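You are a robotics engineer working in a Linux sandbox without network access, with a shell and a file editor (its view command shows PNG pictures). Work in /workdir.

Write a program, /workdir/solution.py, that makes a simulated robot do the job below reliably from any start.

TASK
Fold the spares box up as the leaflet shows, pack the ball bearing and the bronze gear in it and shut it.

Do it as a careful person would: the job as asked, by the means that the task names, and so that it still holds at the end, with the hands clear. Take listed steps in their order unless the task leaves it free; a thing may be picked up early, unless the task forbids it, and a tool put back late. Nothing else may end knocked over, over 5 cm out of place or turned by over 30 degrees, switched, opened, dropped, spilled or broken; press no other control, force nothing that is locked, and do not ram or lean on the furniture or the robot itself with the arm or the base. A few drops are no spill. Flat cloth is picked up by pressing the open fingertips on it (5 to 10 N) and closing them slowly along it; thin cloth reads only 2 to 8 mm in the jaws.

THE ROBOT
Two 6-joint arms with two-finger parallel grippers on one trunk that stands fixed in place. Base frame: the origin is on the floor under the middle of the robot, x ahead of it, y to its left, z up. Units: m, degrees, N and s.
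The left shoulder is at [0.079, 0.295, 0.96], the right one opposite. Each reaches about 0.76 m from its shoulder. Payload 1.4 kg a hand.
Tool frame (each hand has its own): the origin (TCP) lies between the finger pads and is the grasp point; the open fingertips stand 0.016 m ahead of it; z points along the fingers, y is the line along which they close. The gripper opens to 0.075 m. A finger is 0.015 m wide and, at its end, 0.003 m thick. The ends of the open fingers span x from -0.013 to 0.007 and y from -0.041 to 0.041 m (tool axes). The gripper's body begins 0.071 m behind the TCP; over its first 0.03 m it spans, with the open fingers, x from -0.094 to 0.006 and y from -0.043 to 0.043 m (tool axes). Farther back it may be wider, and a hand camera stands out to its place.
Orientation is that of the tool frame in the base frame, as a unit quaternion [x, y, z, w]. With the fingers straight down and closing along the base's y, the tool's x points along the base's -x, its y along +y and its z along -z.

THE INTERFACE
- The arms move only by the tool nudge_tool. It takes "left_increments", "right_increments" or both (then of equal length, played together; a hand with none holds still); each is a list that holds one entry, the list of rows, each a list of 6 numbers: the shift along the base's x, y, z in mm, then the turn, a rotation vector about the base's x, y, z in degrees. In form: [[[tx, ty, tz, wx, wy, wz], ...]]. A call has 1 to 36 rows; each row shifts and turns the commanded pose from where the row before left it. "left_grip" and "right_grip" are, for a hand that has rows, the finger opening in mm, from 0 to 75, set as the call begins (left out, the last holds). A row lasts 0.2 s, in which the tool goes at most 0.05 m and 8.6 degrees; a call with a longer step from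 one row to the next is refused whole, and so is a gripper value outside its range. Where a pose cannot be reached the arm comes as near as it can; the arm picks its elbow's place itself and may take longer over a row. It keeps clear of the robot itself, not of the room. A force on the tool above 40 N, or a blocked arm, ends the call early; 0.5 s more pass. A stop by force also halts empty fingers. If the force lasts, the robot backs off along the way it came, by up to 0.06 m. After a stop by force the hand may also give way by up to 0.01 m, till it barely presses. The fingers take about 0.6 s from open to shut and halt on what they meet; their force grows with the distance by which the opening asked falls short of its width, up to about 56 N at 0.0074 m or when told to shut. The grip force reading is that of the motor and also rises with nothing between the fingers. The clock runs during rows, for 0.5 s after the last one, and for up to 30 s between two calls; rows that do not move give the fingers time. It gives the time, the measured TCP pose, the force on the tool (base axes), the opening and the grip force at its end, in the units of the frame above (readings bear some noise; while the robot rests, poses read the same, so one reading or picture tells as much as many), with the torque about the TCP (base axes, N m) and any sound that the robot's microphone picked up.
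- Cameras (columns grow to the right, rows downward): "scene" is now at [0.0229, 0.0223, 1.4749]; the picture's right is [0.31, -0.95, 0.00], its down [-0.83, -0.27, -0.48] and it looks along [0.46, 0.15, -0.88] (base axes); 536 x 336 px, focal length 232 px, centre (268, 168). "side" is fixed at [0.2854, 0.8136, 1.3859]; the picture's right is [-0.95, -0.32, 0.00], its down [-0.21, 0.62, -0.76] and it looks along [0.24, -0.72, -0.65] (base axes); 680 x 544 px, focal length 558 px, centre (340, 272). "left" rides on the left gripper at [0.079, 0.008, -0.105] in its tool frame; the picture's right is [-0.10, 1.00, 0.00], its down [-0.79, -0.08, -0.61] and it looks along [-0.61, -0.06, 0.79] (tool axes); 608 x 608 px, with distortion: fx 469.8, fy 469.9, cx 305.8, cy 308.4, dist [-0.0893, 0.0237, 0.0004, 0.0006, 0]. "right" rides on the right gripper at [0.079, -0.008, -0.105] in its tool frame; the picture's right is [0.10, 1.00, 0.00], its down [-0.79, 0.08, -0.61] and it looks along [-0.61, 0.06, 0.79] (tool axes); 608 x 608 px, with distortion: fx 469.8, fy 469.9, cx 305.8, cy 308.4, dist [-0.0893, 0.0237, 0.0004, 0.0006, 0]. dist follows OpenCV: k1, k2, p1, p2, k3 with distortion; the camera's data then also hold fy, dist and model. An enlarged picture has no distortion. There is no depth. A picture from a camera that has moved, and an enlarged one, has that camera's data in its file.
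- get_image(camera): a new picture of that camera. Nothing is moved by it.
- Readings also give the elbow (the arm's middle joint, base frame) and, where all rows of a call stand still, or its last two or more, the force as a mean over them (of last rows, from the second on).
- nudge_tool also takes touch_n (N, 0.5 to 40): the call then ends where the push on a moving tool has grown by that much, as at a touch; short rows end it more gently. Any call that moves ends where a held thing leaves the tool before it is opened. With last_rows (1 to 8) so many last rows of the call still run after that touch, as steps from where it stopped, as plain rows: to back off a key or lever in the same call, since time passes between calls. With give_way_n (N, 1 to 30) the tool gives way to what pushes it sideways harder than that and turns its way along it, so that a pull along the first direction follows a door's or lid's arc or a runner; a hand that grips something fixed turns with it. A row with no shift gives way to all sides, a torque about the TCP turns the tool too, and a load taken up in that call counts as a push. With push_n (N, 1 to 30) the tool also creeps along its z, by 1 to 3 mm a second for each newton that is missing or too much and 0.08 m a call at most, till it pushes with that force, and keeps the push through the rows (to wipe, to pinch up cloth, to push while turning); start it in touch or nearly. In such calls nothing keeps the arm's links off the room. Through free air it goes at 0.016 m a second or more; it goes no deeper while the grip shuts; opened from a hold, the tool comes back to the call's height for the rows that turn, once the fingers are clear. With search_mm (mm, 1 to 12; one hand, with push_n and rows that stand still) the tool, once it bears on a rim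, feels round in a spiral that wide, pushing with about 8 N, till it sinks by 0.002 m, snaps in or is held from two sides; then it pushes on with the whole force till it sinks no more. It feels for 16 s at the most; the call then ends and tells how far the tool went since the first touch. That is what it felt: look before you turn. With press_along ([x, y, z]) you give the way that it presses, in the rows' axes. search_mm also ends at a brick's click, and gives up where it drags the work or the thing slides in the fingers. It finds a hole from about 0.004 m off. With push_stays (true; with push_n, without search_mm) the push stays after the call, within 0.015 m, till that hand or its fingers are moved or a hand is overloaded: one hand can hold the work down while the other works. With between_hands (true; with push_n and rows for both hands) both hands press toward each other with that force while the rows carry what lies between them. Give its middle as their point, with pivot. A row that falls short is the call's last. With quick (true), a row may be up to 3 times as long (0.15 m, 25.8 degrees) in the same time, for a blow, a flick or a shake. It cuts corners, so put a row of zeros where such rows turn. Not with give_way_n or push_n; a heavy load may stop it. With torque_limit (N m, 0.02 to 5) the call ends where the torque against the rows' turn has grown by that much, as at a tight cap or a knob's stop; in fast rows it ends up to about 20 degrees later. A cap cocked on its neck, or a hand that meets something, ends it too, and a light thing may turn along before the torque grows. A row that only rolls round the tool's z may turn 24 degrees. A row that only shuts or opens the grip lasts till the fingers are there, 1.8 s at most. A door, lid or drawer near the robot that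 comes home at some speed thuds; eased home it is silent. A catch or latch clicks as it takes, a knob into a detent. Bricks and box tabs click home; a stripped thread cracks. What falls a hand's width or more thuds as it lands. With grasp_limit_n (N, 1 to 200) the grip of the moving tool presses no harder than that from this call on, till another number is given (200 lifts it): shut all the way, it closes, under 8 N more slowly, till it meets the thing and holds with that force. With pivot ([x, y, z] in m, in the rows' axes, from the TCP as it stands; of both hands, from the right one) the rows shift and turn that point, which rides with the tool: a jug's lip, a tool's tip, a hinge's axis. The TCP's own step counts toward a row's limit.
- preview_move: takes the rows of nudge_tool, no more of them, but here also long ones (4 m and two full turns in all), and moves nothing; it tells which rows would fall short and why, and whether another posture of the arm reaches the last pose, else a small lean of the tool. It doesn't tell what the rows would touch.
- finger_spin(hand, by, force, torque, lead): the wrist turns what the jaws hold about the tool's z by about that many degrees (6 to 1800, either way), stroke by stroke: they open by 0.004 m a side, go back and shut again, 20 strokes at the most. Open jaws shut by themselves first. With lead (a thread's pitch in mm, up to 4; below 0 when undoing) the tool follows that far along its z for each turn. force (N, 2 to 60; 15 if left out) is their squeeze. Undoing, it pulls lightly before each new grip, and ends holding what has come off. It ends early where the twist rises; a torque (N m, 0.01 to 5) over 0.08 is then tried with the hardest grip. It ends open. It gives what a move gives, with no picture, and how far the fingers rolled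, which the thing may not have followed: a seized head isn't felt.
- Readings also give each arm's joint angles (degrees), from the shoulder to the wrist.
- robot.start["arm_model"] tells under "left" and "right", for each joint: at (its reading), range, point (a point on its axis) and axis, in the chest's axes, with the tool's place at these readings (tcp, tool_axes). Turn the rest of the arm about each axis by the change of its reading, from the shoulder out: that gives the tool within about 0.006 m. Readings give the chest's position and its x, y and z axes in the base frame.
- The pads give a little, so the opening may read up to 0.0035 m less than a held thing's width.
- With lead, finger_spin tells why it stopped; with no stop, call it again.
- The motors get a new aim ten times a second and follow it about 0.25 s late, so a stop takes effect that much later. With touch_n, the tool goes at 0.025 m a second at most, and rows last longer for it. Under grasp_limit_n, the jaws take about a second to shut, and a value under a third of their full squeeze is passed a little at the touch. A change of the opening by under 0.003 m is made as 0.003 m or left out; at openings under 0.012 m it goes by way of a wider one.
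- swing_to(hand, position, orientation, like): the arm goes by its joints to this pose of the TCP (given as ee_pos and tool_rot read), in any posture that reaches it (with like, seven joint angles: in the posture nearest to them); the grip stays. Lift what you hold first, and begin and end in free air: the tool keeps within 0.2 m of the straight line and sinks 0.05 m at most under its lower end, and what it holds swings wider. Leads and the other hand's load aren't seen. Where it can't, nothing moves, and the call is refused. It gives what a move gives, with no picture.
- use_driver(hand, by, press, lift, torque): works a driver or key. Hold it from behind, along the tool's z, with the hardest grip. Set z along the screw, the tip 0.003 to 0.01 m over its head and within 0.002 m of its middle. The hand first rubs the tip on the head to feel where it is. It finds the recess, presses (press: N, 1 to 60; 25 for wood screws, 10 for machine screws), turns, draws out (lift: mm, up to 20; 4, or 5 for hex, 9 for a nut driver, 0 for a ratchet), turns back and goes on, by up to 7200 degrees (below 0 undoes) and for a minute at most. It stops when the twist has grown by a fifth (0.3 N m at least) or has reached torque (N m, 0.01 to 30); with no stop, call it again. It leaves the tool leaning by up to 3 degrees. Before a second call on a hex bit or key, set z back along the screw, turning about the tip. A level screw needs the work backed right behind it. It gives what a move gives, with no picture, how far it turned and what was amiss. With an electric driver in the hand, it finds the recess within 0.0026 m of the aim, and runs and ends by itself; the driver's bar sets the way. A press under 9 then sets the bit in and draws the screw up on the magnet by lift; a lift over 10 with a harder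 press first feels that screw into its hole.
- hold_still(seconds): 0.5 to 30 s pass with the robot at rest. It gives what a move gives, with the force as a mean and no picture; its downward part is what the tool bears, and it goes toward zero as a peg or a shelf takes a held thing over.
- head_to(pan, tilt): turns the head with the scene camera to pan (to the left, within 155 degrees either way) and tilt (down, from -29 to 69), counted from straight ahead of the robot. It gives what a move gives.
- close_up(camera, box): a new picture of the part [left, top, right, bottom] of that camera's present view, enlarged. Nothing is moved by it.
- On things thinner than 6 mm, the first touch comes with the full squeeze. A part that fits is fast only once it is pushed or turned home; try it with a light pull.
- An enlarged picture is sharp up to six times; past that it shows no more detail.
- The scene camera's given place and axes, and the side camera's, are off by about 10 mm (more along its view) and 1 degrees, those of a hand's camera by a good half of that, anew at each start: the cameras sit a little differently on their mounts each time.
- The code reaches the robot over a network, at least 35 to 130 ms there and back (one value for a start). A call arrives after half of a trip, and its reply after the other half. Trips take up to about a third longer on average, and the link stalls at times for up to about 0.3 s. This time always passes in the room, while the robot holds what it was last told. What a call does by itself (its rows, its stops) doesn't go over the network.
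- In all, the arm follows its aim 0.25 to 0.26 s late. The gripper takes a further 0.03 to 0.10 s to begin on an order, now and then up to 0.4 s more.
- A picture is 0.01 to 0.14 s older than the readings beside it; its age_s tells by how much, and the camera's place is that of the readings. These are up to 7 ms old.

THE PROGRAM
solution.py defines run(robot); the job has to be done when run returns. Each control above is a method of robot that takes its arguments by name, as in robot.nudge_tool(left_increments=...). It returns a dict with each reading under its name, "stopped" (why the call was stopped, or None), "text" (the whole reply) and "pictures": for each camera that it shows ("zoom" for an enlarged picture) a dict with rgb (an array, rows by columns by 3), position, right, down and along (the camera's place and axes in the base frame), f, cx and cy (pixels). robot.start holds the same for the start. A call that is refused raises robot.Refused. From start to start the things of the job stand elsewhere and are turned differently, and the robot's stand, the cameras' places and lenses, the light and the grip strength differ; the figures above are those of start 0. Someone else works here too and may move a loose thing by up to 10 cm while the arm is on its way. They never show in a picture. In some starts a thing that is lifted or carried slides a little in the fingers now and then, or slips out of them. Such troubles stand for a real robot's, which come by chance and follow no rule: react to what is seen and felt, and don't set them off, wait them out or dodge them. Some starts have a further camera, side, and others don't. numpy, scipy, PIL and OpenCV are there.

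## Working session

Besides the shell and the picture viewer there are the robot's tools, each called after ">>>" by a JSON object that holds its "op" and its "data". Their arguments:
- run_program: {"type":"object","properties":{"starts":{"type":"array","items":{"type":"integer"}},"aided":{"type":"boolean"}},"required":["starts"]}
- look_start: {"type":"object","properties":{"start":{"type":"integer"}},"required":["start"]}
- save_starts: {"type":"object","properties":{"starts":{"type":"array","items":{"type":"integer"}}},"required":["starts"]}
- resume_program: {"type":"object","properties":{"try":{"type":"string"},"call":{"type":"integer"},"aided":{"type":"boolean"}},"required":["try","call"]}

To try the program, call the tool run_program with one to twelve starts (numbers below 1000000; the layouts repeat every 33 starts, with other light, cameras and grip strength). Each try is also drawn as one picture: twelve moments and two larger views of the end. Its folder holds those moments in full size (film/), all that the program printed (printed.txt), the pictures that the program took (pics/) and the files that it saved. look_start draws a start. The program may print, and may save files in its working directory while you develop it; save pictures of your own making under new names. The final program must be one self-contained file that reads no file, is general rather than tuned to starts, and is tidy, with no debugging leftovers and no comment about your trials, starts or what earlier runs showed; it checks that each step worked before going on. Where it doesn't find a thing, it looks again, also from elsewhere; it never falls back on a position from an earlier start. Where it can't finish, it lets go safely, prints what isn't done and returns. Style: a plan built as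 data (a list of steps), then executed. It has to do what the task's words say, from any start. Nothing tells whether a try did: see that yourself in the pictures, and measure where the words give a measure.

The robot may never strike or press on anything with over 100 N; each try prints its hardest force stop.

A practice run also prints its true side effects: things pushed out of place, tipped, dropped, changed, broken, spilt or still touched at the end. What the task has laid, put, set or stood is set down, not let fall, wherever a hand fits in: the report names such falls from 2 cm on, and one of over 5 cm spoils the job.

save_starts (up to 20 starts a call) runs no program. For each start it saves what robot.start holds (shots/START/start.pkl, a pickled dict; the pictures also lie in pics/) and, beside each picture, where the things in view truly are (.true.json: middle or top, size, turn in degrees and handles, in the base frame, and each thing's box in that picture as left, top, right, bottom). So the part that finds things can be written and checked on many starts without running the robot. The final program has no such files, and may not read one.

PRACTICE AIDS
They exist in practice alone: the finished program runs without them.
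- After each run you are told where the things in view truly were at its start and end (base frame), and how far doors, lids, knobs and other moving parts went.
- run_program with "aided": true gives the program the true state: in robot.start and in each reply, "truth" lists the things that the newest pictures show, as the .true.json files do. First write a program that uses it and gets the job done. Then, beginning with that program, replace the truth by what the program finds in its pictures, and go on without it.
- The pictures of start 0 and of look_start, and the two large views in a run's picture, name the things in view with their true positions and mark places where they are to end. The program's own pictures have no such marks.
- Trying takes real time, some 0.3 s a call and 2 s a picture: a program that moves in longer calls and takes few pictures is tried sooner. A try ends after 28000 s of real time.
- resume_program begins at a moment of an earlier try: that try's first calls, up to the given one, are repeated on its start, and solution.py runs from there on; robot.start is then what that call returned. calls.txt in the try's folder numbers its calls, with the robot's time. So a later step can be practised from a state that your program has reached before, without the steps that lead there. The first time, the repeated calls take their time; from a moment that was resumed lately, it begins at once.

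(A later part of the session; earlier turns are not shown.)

```bash
cd /workdir; cat env.sh; cat mk.sh; cat dev/driver.py; cat dev/cfg.py; wc -l dev/*.py
```

```text
LIB="dev/a_head.py dev/b_arm.py dev/c_view.py dev/d_rig.py dev/e_box.py dev/e_see.py dev/f_plan.py dev/g_ops.py dev/h_job.py"
#!/bin/bash
cd /workdir; cat "$@" > solution.py; python3 -m py_compile solution.py


import traceback
RESUME=None; STOP=None; FILM=(); PATCH=None; QUIT=None; LIMIT=2600
class Quit(BaseException): pass
filming=None
cv2.setNumThreads(1)
def stamp(b): return '%4d %4.0f w%4.0f'%(b.rig.robot.n,b.rig.robot.clock,time.time()-T0)
def fn_name(f):
    a=''
    while hasattr(f,'func'): a=' '.join(SHORT.get(x,str(x)) for x in f.args if isinstance(x,(str,int,float))); f=f.func
    return f.__name__+' '+a
def compare(b,tag=''):
    spy=b.rig.robot; box=b.box; t=truth_box(spy) if spy.T else None
    o=['   box (%.0f %.0f %.0f)'%(*box.centre[:2],box.yaw)]
    if t: o.append('d(%.1f %.1f %.1f)'%(*(box.centre-t.centre)[:2],wrap(box.yaw-t.yaw)))
    tb=spy.T.get('spares box')
    if tb and tb['tilt']: o.append('TILT %s'%tb['tilt'])
    for k,v in SHORT.items():
        tr=spy.T.get('spares box '+k); a=box.angles[k]
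        if tr:
            if (abs(tr['now'])>1.5 or abs(a)>1.5) and not (b.latched() and k in LATCHED and abs(tr['now']-a)<5): o.append('%s %.0f/%.0f%s%s'%(v,a,tr['now'],'' if 'spares box '+k in spy.fresh else '?','!' if abs(a-tr['now'])>8 else ''))
        elif abs(a)>1.5: o.append('%s %.0f'%(v,a))
    log(stamp(b),*o,'ag %.2f'%b.agreement,tag)
def wrapm(cls,name):
    old=getattr(cls,name)
    def deco(f):
        setattr(cls,name,lambda s,*a,**k: f(old,s,*a,**k)); return f
    return deco
def snap(b,name,cam='side'):
    try: p=b.rig.robot.get_image(camera=cam)['pictures'][cam]
    except Exception: p=b.rig.robot.get_image(camera='scene')['pictures']['scene']
    cv2.imwrite(name+'.jpg',np.asarray(p['rgb'])[:,:,::-1])
@wrapm(Bench,'close_view')
def _(old,s,*boxes):
    r=old(s,*boxes); s.rig.robot.view=r; return r
@wrapm(Bench,'look')
def _(old,s,expected,*a,**k):
    t=time.process_time(); spy=s.rig.robot; before=s.box
    try: old(s,expected,*a,**k)
    finally:
        if QUIT and QUIT(s): s.quit=True
        compare(s,'%.1fs'%(time.process_time()-t)); v=spy.view[0]; tb=truth_box(spy) if spy.T else None
        cv2.imwrite('v%04d.png'%spy.n,v.rgb[:,:,::-1]); desc_=lambda b: b and (b.centre,b.yaw,b.angles)
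        pickle.dump(({k:x for k,x in v.__dict__.items() if k not in('rgb','smooth')},desc_(before),desc_(expected),desc_(s.box),desc_(tb),s.things),open('v%04d.pkl'%spy.n,'wb'))
@wrapm(Bench,'find_things')
def _(old,s,*a,**k):
    old(s,*a,**k); T=s.rig.robot.T
    log(stamp(s),'   things',*['%s %s'%(n[-4:],p.round())+(' d%s'%(p-to_world(T[n]['centre'])+THINGS[n][1]/2*EZ).round() if n in T else '') for n,p in s.things.items()])
@wrapm(Bench,'locate_head')
def _(old,s):
    r=old(s); compare(s,'head %s'%r); return r
@wrapm(Bench,'calibrate')
def _(old,s,*a):
    old(s,*a); log(stamp(s),'   sightings',[(len(a.sightings),a.tips_seen is not None) for a in s.rig.arms.values()],'front %.0f'%s.table.front)
@wrapm(Bench,'best_place')
def _(old,s,station,plan):
    t=time.process_time(); r=old(s,station,plan); log(stamp(s),'   place %.2f (%.0f %.0f %.0f) %.0fs'%(r[0],*r[1].centre[:2],r[1].yaw,time.process_time()-t)); return r
@wrapm(Bench,'attempt')
def _(old,s,act,*a):
    def f(*a):
        c=a[-1]
        if c.side: log(stamp(s),'  >',fn_name(act),'%.2f'%c.score,c.side[0].upper(),desc(c.path),'' if c.second is None else c.second if np.isscalar(c.second) else '| '+desc(c.second))
        global filming
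        if s.rig.robot.clock>LIMIT or getattr(s,'quit',0): raise Quit()
        if any(fn_name(act).startswith(x) for x in FILM): keep(s,None); filming=s,c.side
        try: act(*a)
        except Failed as e:
            log(stamp(s),'   TROUBLE',e,[(x.name,x.lineno) for x in traceback.extract_tb(e.__traceback__) if x.name not in('f','<lambda>','go','move','send','stopped')]); snap(s,'t%04d'%s.rig.robot.n); raise
        finally: filming=None
    old(s,f,*a)
def frame(tag,sides):
    b,side=filming; rig=b.rig; spy=rig.robot; Rb=rot_z(b.box.yaw); o=[]; cam=FILM_CAM or side
    pic=spy.get_image(camera=cam)['pictures'][cam]; name='f%04d'%spy.n; cv2.imwrite(name+'.jpg',np.asarray(pic['rgb'])[:,:,::-1])
    for h in sides:
        a=rig.arms[h]; p,R=a.pose(); e=p-a.goal[0] if a.goal else p*0
        o.append('%s p%s e%s r%s F%s g%.1f s%.0f'%(h[0].upper(),(p-b.box.centre)@Rb,e@Rb,(rotvec(R@a.goal[1].T)@Rb).round() if a.goal else '',(tipforce(a)@Rb).round(),a.gap,a.squeeze))
    log('    ',name,tag,*o,' '.join('%s %.0f'%(v,spy.T['spares box '+k]['now']) for k,v in SHORT.items() if v in WATCH and 'spares box '+k in spy.fresh))
FILM_CAM=None; WATCH=('FW','TOP','IW','RFE','LFE','RS','LS')
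for nm in('follow','grip'):
    @wrapm(Rig,nm)
    def _(old,s,side,*a,nm=nm,**k):
        try: old(s,side,*a,**k)
        finally:
            if filming: frame(nm[0],[side])
@wrapm(Rig,'settle')
def _(old,s,side,*a,**k):
    try: old(s,side,*a,**k)
    except Failed:
        a=s.arms[side]; log('   settle miss',a.pose()[0],'goal',a.goal and a.goal[0],'force',a.force,'tip',tipforce(a)); raise
    if filming and filming[1]==side: frame('s',[side])
_execute=execute
def execute(bench,step,*a):
    if not step.done(): log(stamp(bench),'==',step.title)
    r=_execute(bench,step,*a)
    if not r: log(stamp(bench),'NOT DONE',step.title)
    return r
def keep(bench,k):
    views=[v for v in [bench.rig.scene]+[a.tips_seen[0] for a in bench.rig.arms.values() if a.tips_seen] if v]
    for v in views[1:]: v.rgb=v.smooth=None
    st,rp=bench.station,bench.rig.reply; bench.station=st and tuple(st); bench.rig.reply=None
    save((bench,k),bench.rig,'k%04d'%bench.rig.robot.n); bench.station,bench.rig.reply=st,rp
def run(robot):
    log('wall',time.strftime('%X'))
    if RESUME:
        (bench,k),spy=load('/workdir/runs/'+RESUME+'.pkl',robot); bench.rig.robot=spy; bench.rig.reply=robot.start
        bench.station=next((s for s in(FLAT,TRAY,LID,LIFT) if bench.station and s[0]==bench.station[0] and len(s[2])==len(bench.station[2])),None)
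        if PATCH:
            call,k=PATCH; spy.n=call; d=pickle.load(open('/workdir/runs/%s/v%04d.pkl'%(RESUME.split('/')[0],call),'rb')); bench.box=Box(*d[3]); bench.things=d[5]
            bench.rig.note(robot.start)
            for a in bench.rig.arms.values(): a.exact=False
            bench.park()
    else: bench,k=Bench(Rig(Spy(robot))),0
    plan=build_plan(bench)
    if isinstance(k,str): k=[s.title for s in plan].index(k)
    try:
        for step in plan[k:]:
            if STOP and STOP in step.title: break
            if not step.done(): keep(bench,step.title)
            if not execute(bench,step) and step.needed: break
        else: log('ALL DONE')
    except Quit: log('QUIT')
    except Exception: log(traceback.format_exc()[-1200:])
    keep(bench,step.title); snap(bench,'end'); log(stamp(bench),bench.rig.robot.state()); log('wall',time.strftime('%X'))
FILM=('roll','shut'); LIMIT=2900
    90 dev/a_head.py
   223 dev/b_arm.py
    71 dev/base.py
   126 dev/c_view.py
     1 dev/cfg.py
   212 dev/d_rig.py
   124 dev/driver.py
    17 dev/e1.py
    11 dev/e2.py
    16 dev/e3.py
    19 dev/e4.py
    12 dev/e5.py
    15 dev/e6.py
    22 dev/e7.py
   124 dev/e_box.py
   196 dev/e_see.py
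    16 dev/f1.py
    17 dev/f2.py
    27 dev/f3.py
    20 dev/f4.py
    24 dev/f5.py
    40 dev/f6.py
    14 dev/f7.py
    28 dev/f8.py
   129 dev/f_plan.py
    27 dev/g1.py
    12 dev/g2.py
    25 dev/g3.py
    26 dev/g4.py
    13 dev/g5.py
   759 dev/g_ops.py
    62 dev/h1.py
    47 dev/h10.py
    30 dev/h11.py
    23 dev/h12.py
    31 dev/h13.py
    23 dev/h14.py
    55 dev/h2.py
     8 dev/h3.py
    54 dev/h4.py
    72 dev/h5.py
    67 dev/h6.py
    76 dev/h7.py
    13 dev/h8.py
    32 dev/h9.py
   409 dev/h_job.py
    25 dev/k1.py
    28 dev/p1.py
    57 dev/vis0.py
   102 dev/x_dbg.py
  3670 total
```

```bash
cd /workdir; cat dev/h_job.py
```

```text
# ---------------------------------------------------------------- looking, and placing the work

# Poses from which a hand's camera sights the flat blank: shift along x and y, height, heading, lean along x and y.
SIGHTS = ((0, 0, 110, 20, -10, -10), (-20, 40, 70, 60, -10, -15), (10, -70, 80, -10, -15, 0), (-60, 0, 60, 90, 0, -15),
          (30, 0, 60, 90, -20, -20), (-40, -30, 60, -30, 0, 0), (-40, 0, 50, 30, 0, -10), (20, 30, 60, 10, -25, 10))
LATCHED = {"front wall": 89, "wall top": 92, "inner wall": 86} | dict.fromkeys(SIDES + FRONT_EARS, 89)
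THINGS_ZONE = vec(200, -520, 0), vec(700, 60, 20)
# Where the box is best worked on: which point of its long axis, at which x, and pairs of its skew and that point's y.
# To a binding station the box is brought even if the first job could be done where it lies.
Station = namedtuple("Station", "anchor x skews binding", defaults=(True,))
FLAT = Station(0, 410, ((25, 35), (0, 0), (-25, -35)))
TRAY = Station(0, 400, ((25, 35), (-25, -35)))
LID = Station(193, 400, ((32, 40), (-32, -40)))
LIFT = Station(0, 430, ((-10, -40),))
PACK = Station(0, 480, ((-10, -40), (-35, -20)), False)
SHUT = Station(0, 430, ((-10, -40),), False)


class Bench(Hands):
    """Keeps track of the box and the things by sight, and brings the box to where the hands can work on it."""

    def __init__(self, rig):
        super().__init__(rig)
        self.tints, self.station, self.agreement, self.bent = None, None, 0, set()

    def survey(self, pan):
        """Find the flat blank, the things and the free table, and correct the head camera by the blank's known shape."""
        rig, flat = self.rig, Box((0, 0), 0)
        self.park(poses=AWAY)
        rig.turn_head(pan)
        self.tints = np.nanpercentile(Overhead(rig.scene, (330, -350), (600, 400), 4).tint, (25, 94))
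        self.box = self.searched(rig.scene, flat, range(0, 360, 6))
        if self.locate_head():
            self.find_things()
            self.table = Table(rig.scene, self.tints, self.box, self.things.values())
        self.park()

    def searched(self, view, box, yaws):
        return Likeness(Overhead(view, (130, -450), (850, 650), 4), self.tints, box).placed(box, yaws)

    def close_view(self, *boxes):
        corners = np.concatenate([corners_of(box) for box in boxes])
        view = self.rig.scene_view(corners.min(0) - [25, 35, 0], corners.max(0) + [0, 35, 0])
        shadow = view.p + (corners - view.p) * view.p[2] / (view.p[2] - corners[:, 2:])
        return view, shadow.min(0) - 35, shadow.max(0) + 35

    def outline(self):
        points, ways = outline_points()
        return self.box.centre + points @ rot_z(self.box.yaw).T, ways @ rot_z(self.box.yaw).T

    def locate_head(self):
        """Take the head camera's height and tilt from the flat blank; its place over the table and its heading stay."""
        scene, (view, low, high) = self.rig.scene, self.close_view(self.box)
        self.box = Likeness(Overhead(view, low, high), self.tints, self.box).refined(self.box, [], (2, 1))
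        if locate_camera(view, *self.outline(), (self.box.centre - view.p) @ view.R, (12, 8, 4, 3, 3, 3)) is None:
            return False
        turn = -rotvec(view.R @ scene.R.T)[2]
        box = Box(scene.p + rot_z(turn) @ (self.box.centre - view.p), self.box.yaw + turn)
        scene.p, scene.R = view.p, view.R = vec(*scene.p[:2], view.p[2]), rot_z(turn) @ view.R
        likeness = Likeness(Overhead(view, low, high), self.tints, box)
        self.box = likeness.refined(box, [], (1, 0.5, 0.5))
        return likeness.agreement(self.box) > 0.35

    def look(self, expected):
        """See where the box is and how it is folded, after a move that was to leave it as expected. If it is not
        found there, search the table for it, and then once more with the hands out of the way."""
        old, turn = self.box, wrap(expected.yaw - self.box.yaw)
        touched = [name for name in PANELS if expected.angles[name] != old.angles[name]]
        self.bent |= set(touched)
        most = {name: max(old.angles[name], expected.angles[name]) for name in PANELS}
        starts = [Box(expected.centre, expected.yaw, old.toward(expected, share).angles) for share in ((1, 0.5, 0) if touched else (1,))]
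        fits = [self.fitted(starts, [old], np.arange(-9 - max(turn, 0), 10 - min(turn, 0), 3), touched, most)]
        for poses, enough in ((PARKED, 0.5), (AWAY, 0.44)):
            if max(fit[0] for fit in fits) < enough:
                self.park(poses=poses)
                found = self.searched(self.rig.scene_view(), starts[len(starts) // 2], old.yaw + np.arange(-90, 91, 6))
                fits.append(self.fitted([Box(found.centre, found.yaw, start.angles) for start in starts], [], range(-9, 10, 3), touched, most))
                self.park()
        self.agreement, box = max(fits, key=lambda fit: fit[0])
        if self.agreement < 0.36:
            raise Failed("the box cannot be made out")
        self.relocate(box)

    def things_with(self, box):
        """Where the things are if the box is at another place: those in it go with it."""
        return {name: box.at("base", *(place - self.box.centre) @ rot_z(self.box.yaw)) if self.packed(name) else place
                for name, place in self.things.items()}

    def relocate(self, box):
        self.box, self.things = box, self.things_with(box)

    def fitted(self, starts, others, turns, touched, most):
        """The best fit to a new picture, from several guesses, and how well the picture bears it out."""
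        def loose(box):
            return [name for name in PANELS if name in self.bent and not (box.angles["front wall"] > 80 and name in LATCHED)]

        view, low, high = self.close_view(*starts, *others)
        coarse, fine = [Overhead(view, low, high, step) for step in (2, 1)]
        tints, fits = np.nanpercentile(fine.tint, (25, 94)), []
        for start in starts:
            likeness, free = Likeness(coarse, tints, start, self.things_with(start).values(), most), loose(start)
            box = max(start, likeness.placed(start, start.yaw + np.array(turns)), key=likeness.score)
            for names in (touched, free):
                box = likeness.scanned(likeness.refined(box, [], (1, 0.5)), [name for name in free if name in names])
            box = likeness.refined(box, free, (2, 1))
            fits.append((likeness.score(box) - 30 * len(fits), box, start))
        _, box, start = max(fits, key=lambda fit: fit[0])
        likeness, free = Likeness(fine, tints, start, self.things_with(box).values(), most), loose(box)
        box = box.folded(LATCHED if box.angles["front wall"] > 80 else {})
        box = likeness.refined(likeness.scanned(likeness.refined(box, free, (1, 1, 0.5)), free), free, (1, 0.5, 0.5))
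        return likeness.agreement(box), box

    def sees(self, name, side, place):
        """Look for a thing near a place with a hand's camera. Tells whether it is there."""
        view = self.rig.hand_view(side)
        tints = np.nanpercentile(Overhead(view, place - 135, place + 135, 4).tint, (35, 94))
        if (found := find_thing(view, name, tints, place - 45, place + 45)) is not None:
            self.spot(name, found)
        return found is not None

    def find_things(self):
        """Look for both things where they were, round the box and all over the table, with the hands in two postures.
        One that was last seen in the box may be hidden by its walls."""
        missing = list(THINGS)
        for poses in (AWAY, PARKED):
            self.park(poses=poses)
            zones = [(self.box.centre - [130, 130, 0], self.box.centre + [130, 130, 20])] * self.latched()
            for low, high in [THINGS_ZONE, *zones, (vec(200, -60, 0), vec(700, 380, 20))]:
                view = self.rig.scene_view(low, high)
                for name in list(missing):
                    if (place := find_thing(view, name, self.tints, low, high)) is not None:
                        self.spot(name, place)
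                        missing.remove(name)
                if not missing:
                    return self.park()
        self.park()
        if missing := [name for name in missing if not self.packed(name)]:
            raise Failed("the " + " and the ".join(missing) + " cannot be seen")

    def spot(self, name, place):
        self.things[name] = place
        self.things[name] = place + CARD * EZ * self.packed(name)

    def packed(self, name, within=70):
        return (name in self.things and self.latched()
                and np.abs(rot_z(-self.box.yaw) @ (self.things[name] - self.box.centre) - 3 * EY)[:2].max() < within)

    def calibrate(self, poses):
        """Learn where the hands truly are from their cameras' pictures of the flat blank."""
        box, counts = self.box, {side: len(arm.sightings) for side, arm in self.rig.arms.items()}
        for (side, arm), way in zip(self.rig.arms.items(), (-1, 1)):
            axis = np.array([box.at("base", 0, y, 0) for y in range(-100, 201, 20)])
            anchor = axis[norm(axis - vec(420, -20 * way, 0)).argmin()]
            for x, y, z, heading, *lean in poses:
                R = down(way * heading, vec(lean[0], way * lean[1], 0))
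                places = anchor + vec(x, way * y, z) + np.outer(range(0, 161, 40), unit((arm.points[0] - anchor) * [1, 1, 0]))
                ways = self.ways(side, [(places, R)] * 3, 75, [box] * 3, (), merit=vec(1, 0.8, 0.6, 0.4, 0.3))
                if len(ways.score) and ways.score[0] > 0.2:
                    self.enter(side, ways.path(0)[0], 75)
                    self.rig.settle(side)
                    view = self.rig.hand_view(side)
                    self.rig.sight(side, view, *self.outline())
                    if arm.tips_seen is None:
                        self.rig.sight_fingertips(side, view)
                    arm.calibrate()
                    arm.goal = None
            self.park(side)
        self.look(box)
        if moved(box, self.box) > 3:
            for side, arm in self.rig.arms.items():
                del arm.sightings[counts[side]:]
                arm.calibrate()

    def calibrated(self, count):
        return all(len(arm.sightings) >= count and arm.tips_seen for arm in self.rig.arms.values())

    def clearance(self, box):
        points = box.points()
        return min([self.table.room(points).min()] + [norm((points - place)[:, :2]).min() - 30
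                                                      for name, place in self.things.items() if not self.packed(name)])

    def places(self, station):
        """Free places for the box, the likeliest first, and none too like an earlier one."""
        way = np.sign(cosd(self.box.yaw))
        skews = np.arange(-75, 76, 12.5) if self.standing() else [wrap(way * (self.box.yaw - 90) + 90)]
        x, y, skew = grid(range(340, 541, 15), range(-105, 106, 35), skews)
        yaw = 90 + way * (skew - 90)
        centres = vecs(x, way * y, 0) - station.anchor * rot_z(yaw)[..., 1]
        cost = (np.abs(x - station.x) / 30 + np.min([np.abs(skew - a) / 15 + np.abs(y - b) / 70 for a, b in station.skews], 0)
                + norm(centres - self.box.centre) / 400 + np.abs(wrap(yaw - self.box.yaw)) / 90)
        cost[centres[:, 0] < self.table.front + 72] = np.inf
        while np.isfinite(cost[k := cost.argmin()]):
            box = Box(centres[k], yaw[k], self.box.angles)
            cost[k] = np.inf
            if self.clearance(box) > 14:
                cost += 2 * ((np.abs(x - x[k]) < 20) & (np.abs(y - y[k]) < 40) & (np.abs(skew - skew[k]) < 15))
                yield box

    def best_place(self, station, plan):
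        """The place for the box at which a job rates best, with that rating."""
        here, best = self.box, (-9, self.box)
        for box in list(islice(self.places(station), 24)):
            self.relocate(box)
            best = max(best, (plan().score, box), key=lambda pair: pair[0])
            if best[0] > 0.85:
                break
        self.relocate(here)
        return best

    def shift(self, target):
        """Slide the box to another place, in several goes if need be. It can only be turned by a standing side."""
        for _ in range(5):
            here = self.box
            target = Box(target.centre, target.yaw if self.standing() else here.yaw, here.angles)
            if norm(target.centre - here.centre) < 10 and abs(wrap(target.yaw - here.yaw)) < 4:
                return
            least = min(self.clearance(here), 12) - 3
            for shares in ((1, 1), (1, 0.5), (0.5, 0.5), (1, 0), (0.5, 0), (0, 1), (0, 0.5)):
                goal = here.toward(target, *shares)
                if (moved(here, goal) > 8 and all(self.clearance(here.toward(goal, share)) > least for share in np.linspace(0.2, 1, 5))
                        and (choice := self.plan_slide(goal)).score > 0.2):
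                    break
            else:
                return
            self.attempt(self.slide, choice)
            self.look(goal)
            if moved(here, self.box) < 4:
                return

    def attempt(self, act, choice):
        try:
            act(choice)
        except Failed as trouble:
            print("Trouble:", trouble)
            self.shun(choice)
            self.withdraw()

    def prepared(self, plan, station):
        """The way to do a job, after bringing the box to a better place for it if that is needed."""
        for _ in range(3):
            fresh, self.station = station.binding and station is not self.station, station
            choice = Choice() if fresh else plan()
            if choice.score > 0.65:
                return choice
            score, target = self.best_place(station, plan)
            if score < choice.score + 0.15:
                return choice
            self.shift(target)
        return plan()

    def aside(self, place):
        return place[1] < max(-375, self.table.end + 105)

    def aside_routes(self, name):
        """Ways for a thing to the free table at the right, low over the flat blank."""
        start, others = self.things[name], [place for other, place in self.things.items() if other != name]
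        places = vecs(*grid(np.arange(max(self.table.front + 50, 290), 560, 20), range(-430, -330, 20)), 0)
        free = [place for place in places[np.argsort(norm(places - vec(340, -450, 0)))]
                if self.aside(place + 12 * EY) and self.table.room(place[None])[0] > 55 and all(norm(place - other) > 85 for other in others)]
        return [[start, start + 26 * EZ, (start + place) / 2 + 26 * EZ, place + 26 * EZ, place] for place in free[:7:3]]

    def packing_routes(self, name):
        """Ways for a thing into the box: low over the table, straight or along the lid, and up only to pass the wall."""
        start, box = self.things[name], self.box
        others = [place for other, place in self.things.items() if other != name]
        places = [box.at("base", x, y, CARD) for y in (2, 24, -20) for x in (30, -30)]
        near = box.centre + unit((start - box.centre) * [1, 1, 0]) * min(150, norm(start - box.centre))
        lanes = [((start + near) / 2, near)] + [(box.at("base", x, 290, 0), box.at("base", x, 40, 0)) for x in (150, -150, 128, -128)
                                                if (start - box.centre) @ rot_z(box.yaw)[:, 1] > 120]
        low = 60 if norm(start - box.centre) < 150 else 26
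        return [[start, start + low * EZ, far + low * EZ, near + low * EZ, near + 60 * EZ, place + 57 * EZ, place]
                for place in [place for place in places if all(norm(place - other) > 56.5 for other in others)][:2]
                for far, near in lanes if min(far[0], near[0]) > min(self.table.front + 15, start[0] - 1)]


# ---------------------------------------------------------------- the plan

# A move is planned, and then done with that plan; it is to leave some creases at these angles.
Move = namedtuple("Move", "plan act angles station", defaults=(None, None))
# A step is tried till it is done. move gives the next move from the moves so far; first are steps to see to before each.
Step = namedtuple("Step", "title done move tries needed first", defaults=(True, ()))


def build_plan(bench):
    def angle(name):
        return bench.box.angles[name]

    def unplanned(act):
        return Move(lambda: Choice(1), lambda _: act())

    def pinch(name, station):
        return Move(partial(bench.plan_pinch, name), partial(bench.pinch, name), {name: angle(name) + 8}, station)

    def fold(name, top, dwell, rest, station):
        angles = {panel: angle(panel) - 15 for panel in carried(name) if dwell > 1}
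        return Move(partial(bench.plan_fold, name, top), partial(bench.fold, name, top, dwell), angles | {name: rest}, station)

    def fold_up(title, which, top, dwell, rest, least, station):
        """Pinch a flat panel till a finger fits under its edge, then fold it so far over that it springs back to rest."""
        def move(past):
            name, pinched = which(), [move.act.func == bench.pinch for move in past]
            strokes = len(list(takewhile(bool, pinched[::-1])))
            low = strokes < 3 and bench.box.edge_height(name) < 12 - 1.2 * strokes
            if low or (past and not strokes and angle(name) < min(LOW_FOLD, least - 14)):
                return pinch(name, station)
            return fold(name, top + 3 * (bool(past) and angle(name) > least - 14), dwell, rest, station)

        return Step(f"fold the {title}", lambda: angle(which()) >= least, move, 20)

    def curl(past):
        if past and past[-1].act == bench.curl and bench.box.edge_height("inner wall") < 15:
            return pinch("wall top", TRAY)
        angles = {"front wall": 8, "wall top": 30 if bench.curl_stages() is RAISING else 68, "inner wall": 10}
        return Move(partial(bench.plan_front, bench.front_curls), bench.curl, angles, TRAY)

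    def side(rank):
        return sorted(SIDES, key=lambda name: bench.box.crease(name)[0][0])[rank]

    def carry(name, routes, station):
        def act(choice):
            bench.attempt(partial(bench.take, name, partial(bench.sees, name)), choice)
            bench.find_things()

        return lambda past: Move(lambda: bench.plan_take(name, routes(name)), act, {}, station)

    def near_side_jobs():
        return min(bench.plan_pinch(side(0)), bench.plan_fold(side(0), 150), key=lambda choice: choice.score)._replace(side=None)

    def recalibrate(_):
        bench.locate_head()
        bench.calibrate(SIGHTS[1:])

    def lid_jobs():
        lifted = bench.plan_lift()
        if lifted.score < 0.6:
            return lifted
        box, bench.box = bench.box, bench.box.folded({"back wall": 34})
        score, bench.box = bench.plan_shut().score, box
        return lifted._replace(score=min(lifted.score, max(score, 0.3)))

    ears = [Step(f"turn in the {name}", lambda name=name: angle(name) >= 78,
                 lambda past, name=name: Move(partial(bench.plan_ear, name), bench.fold_ear, {name: 90, PANELS[name][0]: 81}, TRAY), 5)
            for name in FRONT_EARS + BACK_EARS]
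    upright = [Step(f"set the {name} upright", lambda name=name: angle(name) >= 85,
                    lambda past, name=name: fold(name, 97, 1, 89, TRAY), 2, False) for name in SIDES]
    lift = Step("raise the back wall", lambda: angle("back wall") + angle("lid") / 2 >= 26,
                lambda past: Move(lid_jobs, bench.lift_lid, {"back wall": 34, "lid": 2}, LIFT), 4)
    shut = {"back wall": 89, "lid": 92, "lid flap": 86} | dict.fromkeys(BACK_EARS + WINGS, 90)
    return [
        Step("find the box and the parts", lambda: bench.table is not None,
             lambda past: unplanned(lambda: bench.survey((0, 20, -15)[len(past)])), 3),
        Step("sight the blank with both hands", lambda: bench.calibrated(2),
             lambda past: unplanned(lambda: bench.calibrate(SIGHTS[3 * len(past) % 6:][:3])), 3, False),
        *[Step(f"put the {name} aside", lambda name=name: bench.aside(bench.things[name]), carry(name, bench.aside_routes, None), 4)
          for name in THINGS],
        Step("sight the blank in the middle", lambda: bench.station is not None and bench.calibrated(7),
             lambda past: Move(near_side_jobs, recalibrate, None, FLAT), 3),
        fold_up("near side", partial(side, 0), 150, 25, 88, 84, FLAT),
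        fold_up("far side", partial(side, 1), 154, 25, 88, 85, TRAY),
        *ears,
        Step("bend the wall top", lambda: bench.box.edge_height("wall top") > 10, lambda past: pinch("wall top", TRAY), 3, False),
        Step("curl the wall top over", lambda: bench.front_curl() >= 70, curl, 8, False),
        Step("roll the front wall over the ears", bench.latched,
             lambda past: Move(partial(bench.plan_front, bench.front_rolls), bench.roll, LATCHED, TRAY), 9, first=[*ears[:2], *upright]),
        Step("press the tabs home", lambda: bench.rig.clicks >= 2,
             lambda past: Move(partial(bench.plan_seat, (0, 42, -42)[len(past)]), bench.seat, {}, TRAY), 3, False),
        *[fold_up(name, partial(str, name), 160, 22, 95, 86, LID) for name in WINGS],
        fold_up("lid flap", lambda: "lid flap", 110, 1, 60, 48, LID),
        lift,
        *[Step(f"pack the {name}", partial(bench.packed, name, 41), carry(name, bench.packing_routes, PACK), 5)
          for name in THINGS],
        Step("shut the lid", lambda: angle("back wall") > 80 and angle("back wall") + angle("lid") > 173 and angle("lid flap") > 50,
             lambda past: Move(bench.plan_shut, bench.shut, shut, SHUT), 4),
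    ]


def execute(bench, step):
    """Try a step till it is seen to be done. Tells whether it is."""
    past, bench.shunned = [], []
    while not step.done() and len(past) < step.tries:
        shunned = bench.shunned
        for earlier in step.first:
            execute(bench, earlier)
        move, bench.shunned = step.move(past), shunned
        past.append(move)
        choice = bench.prepared(move.plan, move.station) if move.station else move.plan()
        if choice.score <= 0:
            print("Trouble: no way was found to", step.title)
            break
        before = bench.box
        bench.attempt(move.act, choice)
        if move.angles is not None:
            bench.look(before.folded(move.angles))
        if move.angles and all(abs(bench.box.angles[name] - before.angles[name]) < 3 for name in move.angles):
            bench.shun(choice)
    return step.done()


def run(robot):
    bench = Bench(Rig(robot))
    plan = build_plan(bench)
    try:
        while plan and (execute(bench, plan[0]) or not plan[0].needed):
            del plan[0]
    except (Failed, robot.Refused) as trouble:
        print("Trouble:", trouble)
        with suppress(Failed, robot.Refused):
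            bench.withdraw()
    print("Not done: " + "; ".join(step.title for step in plan) if plan else "The box is folded, packed and shut.")
```

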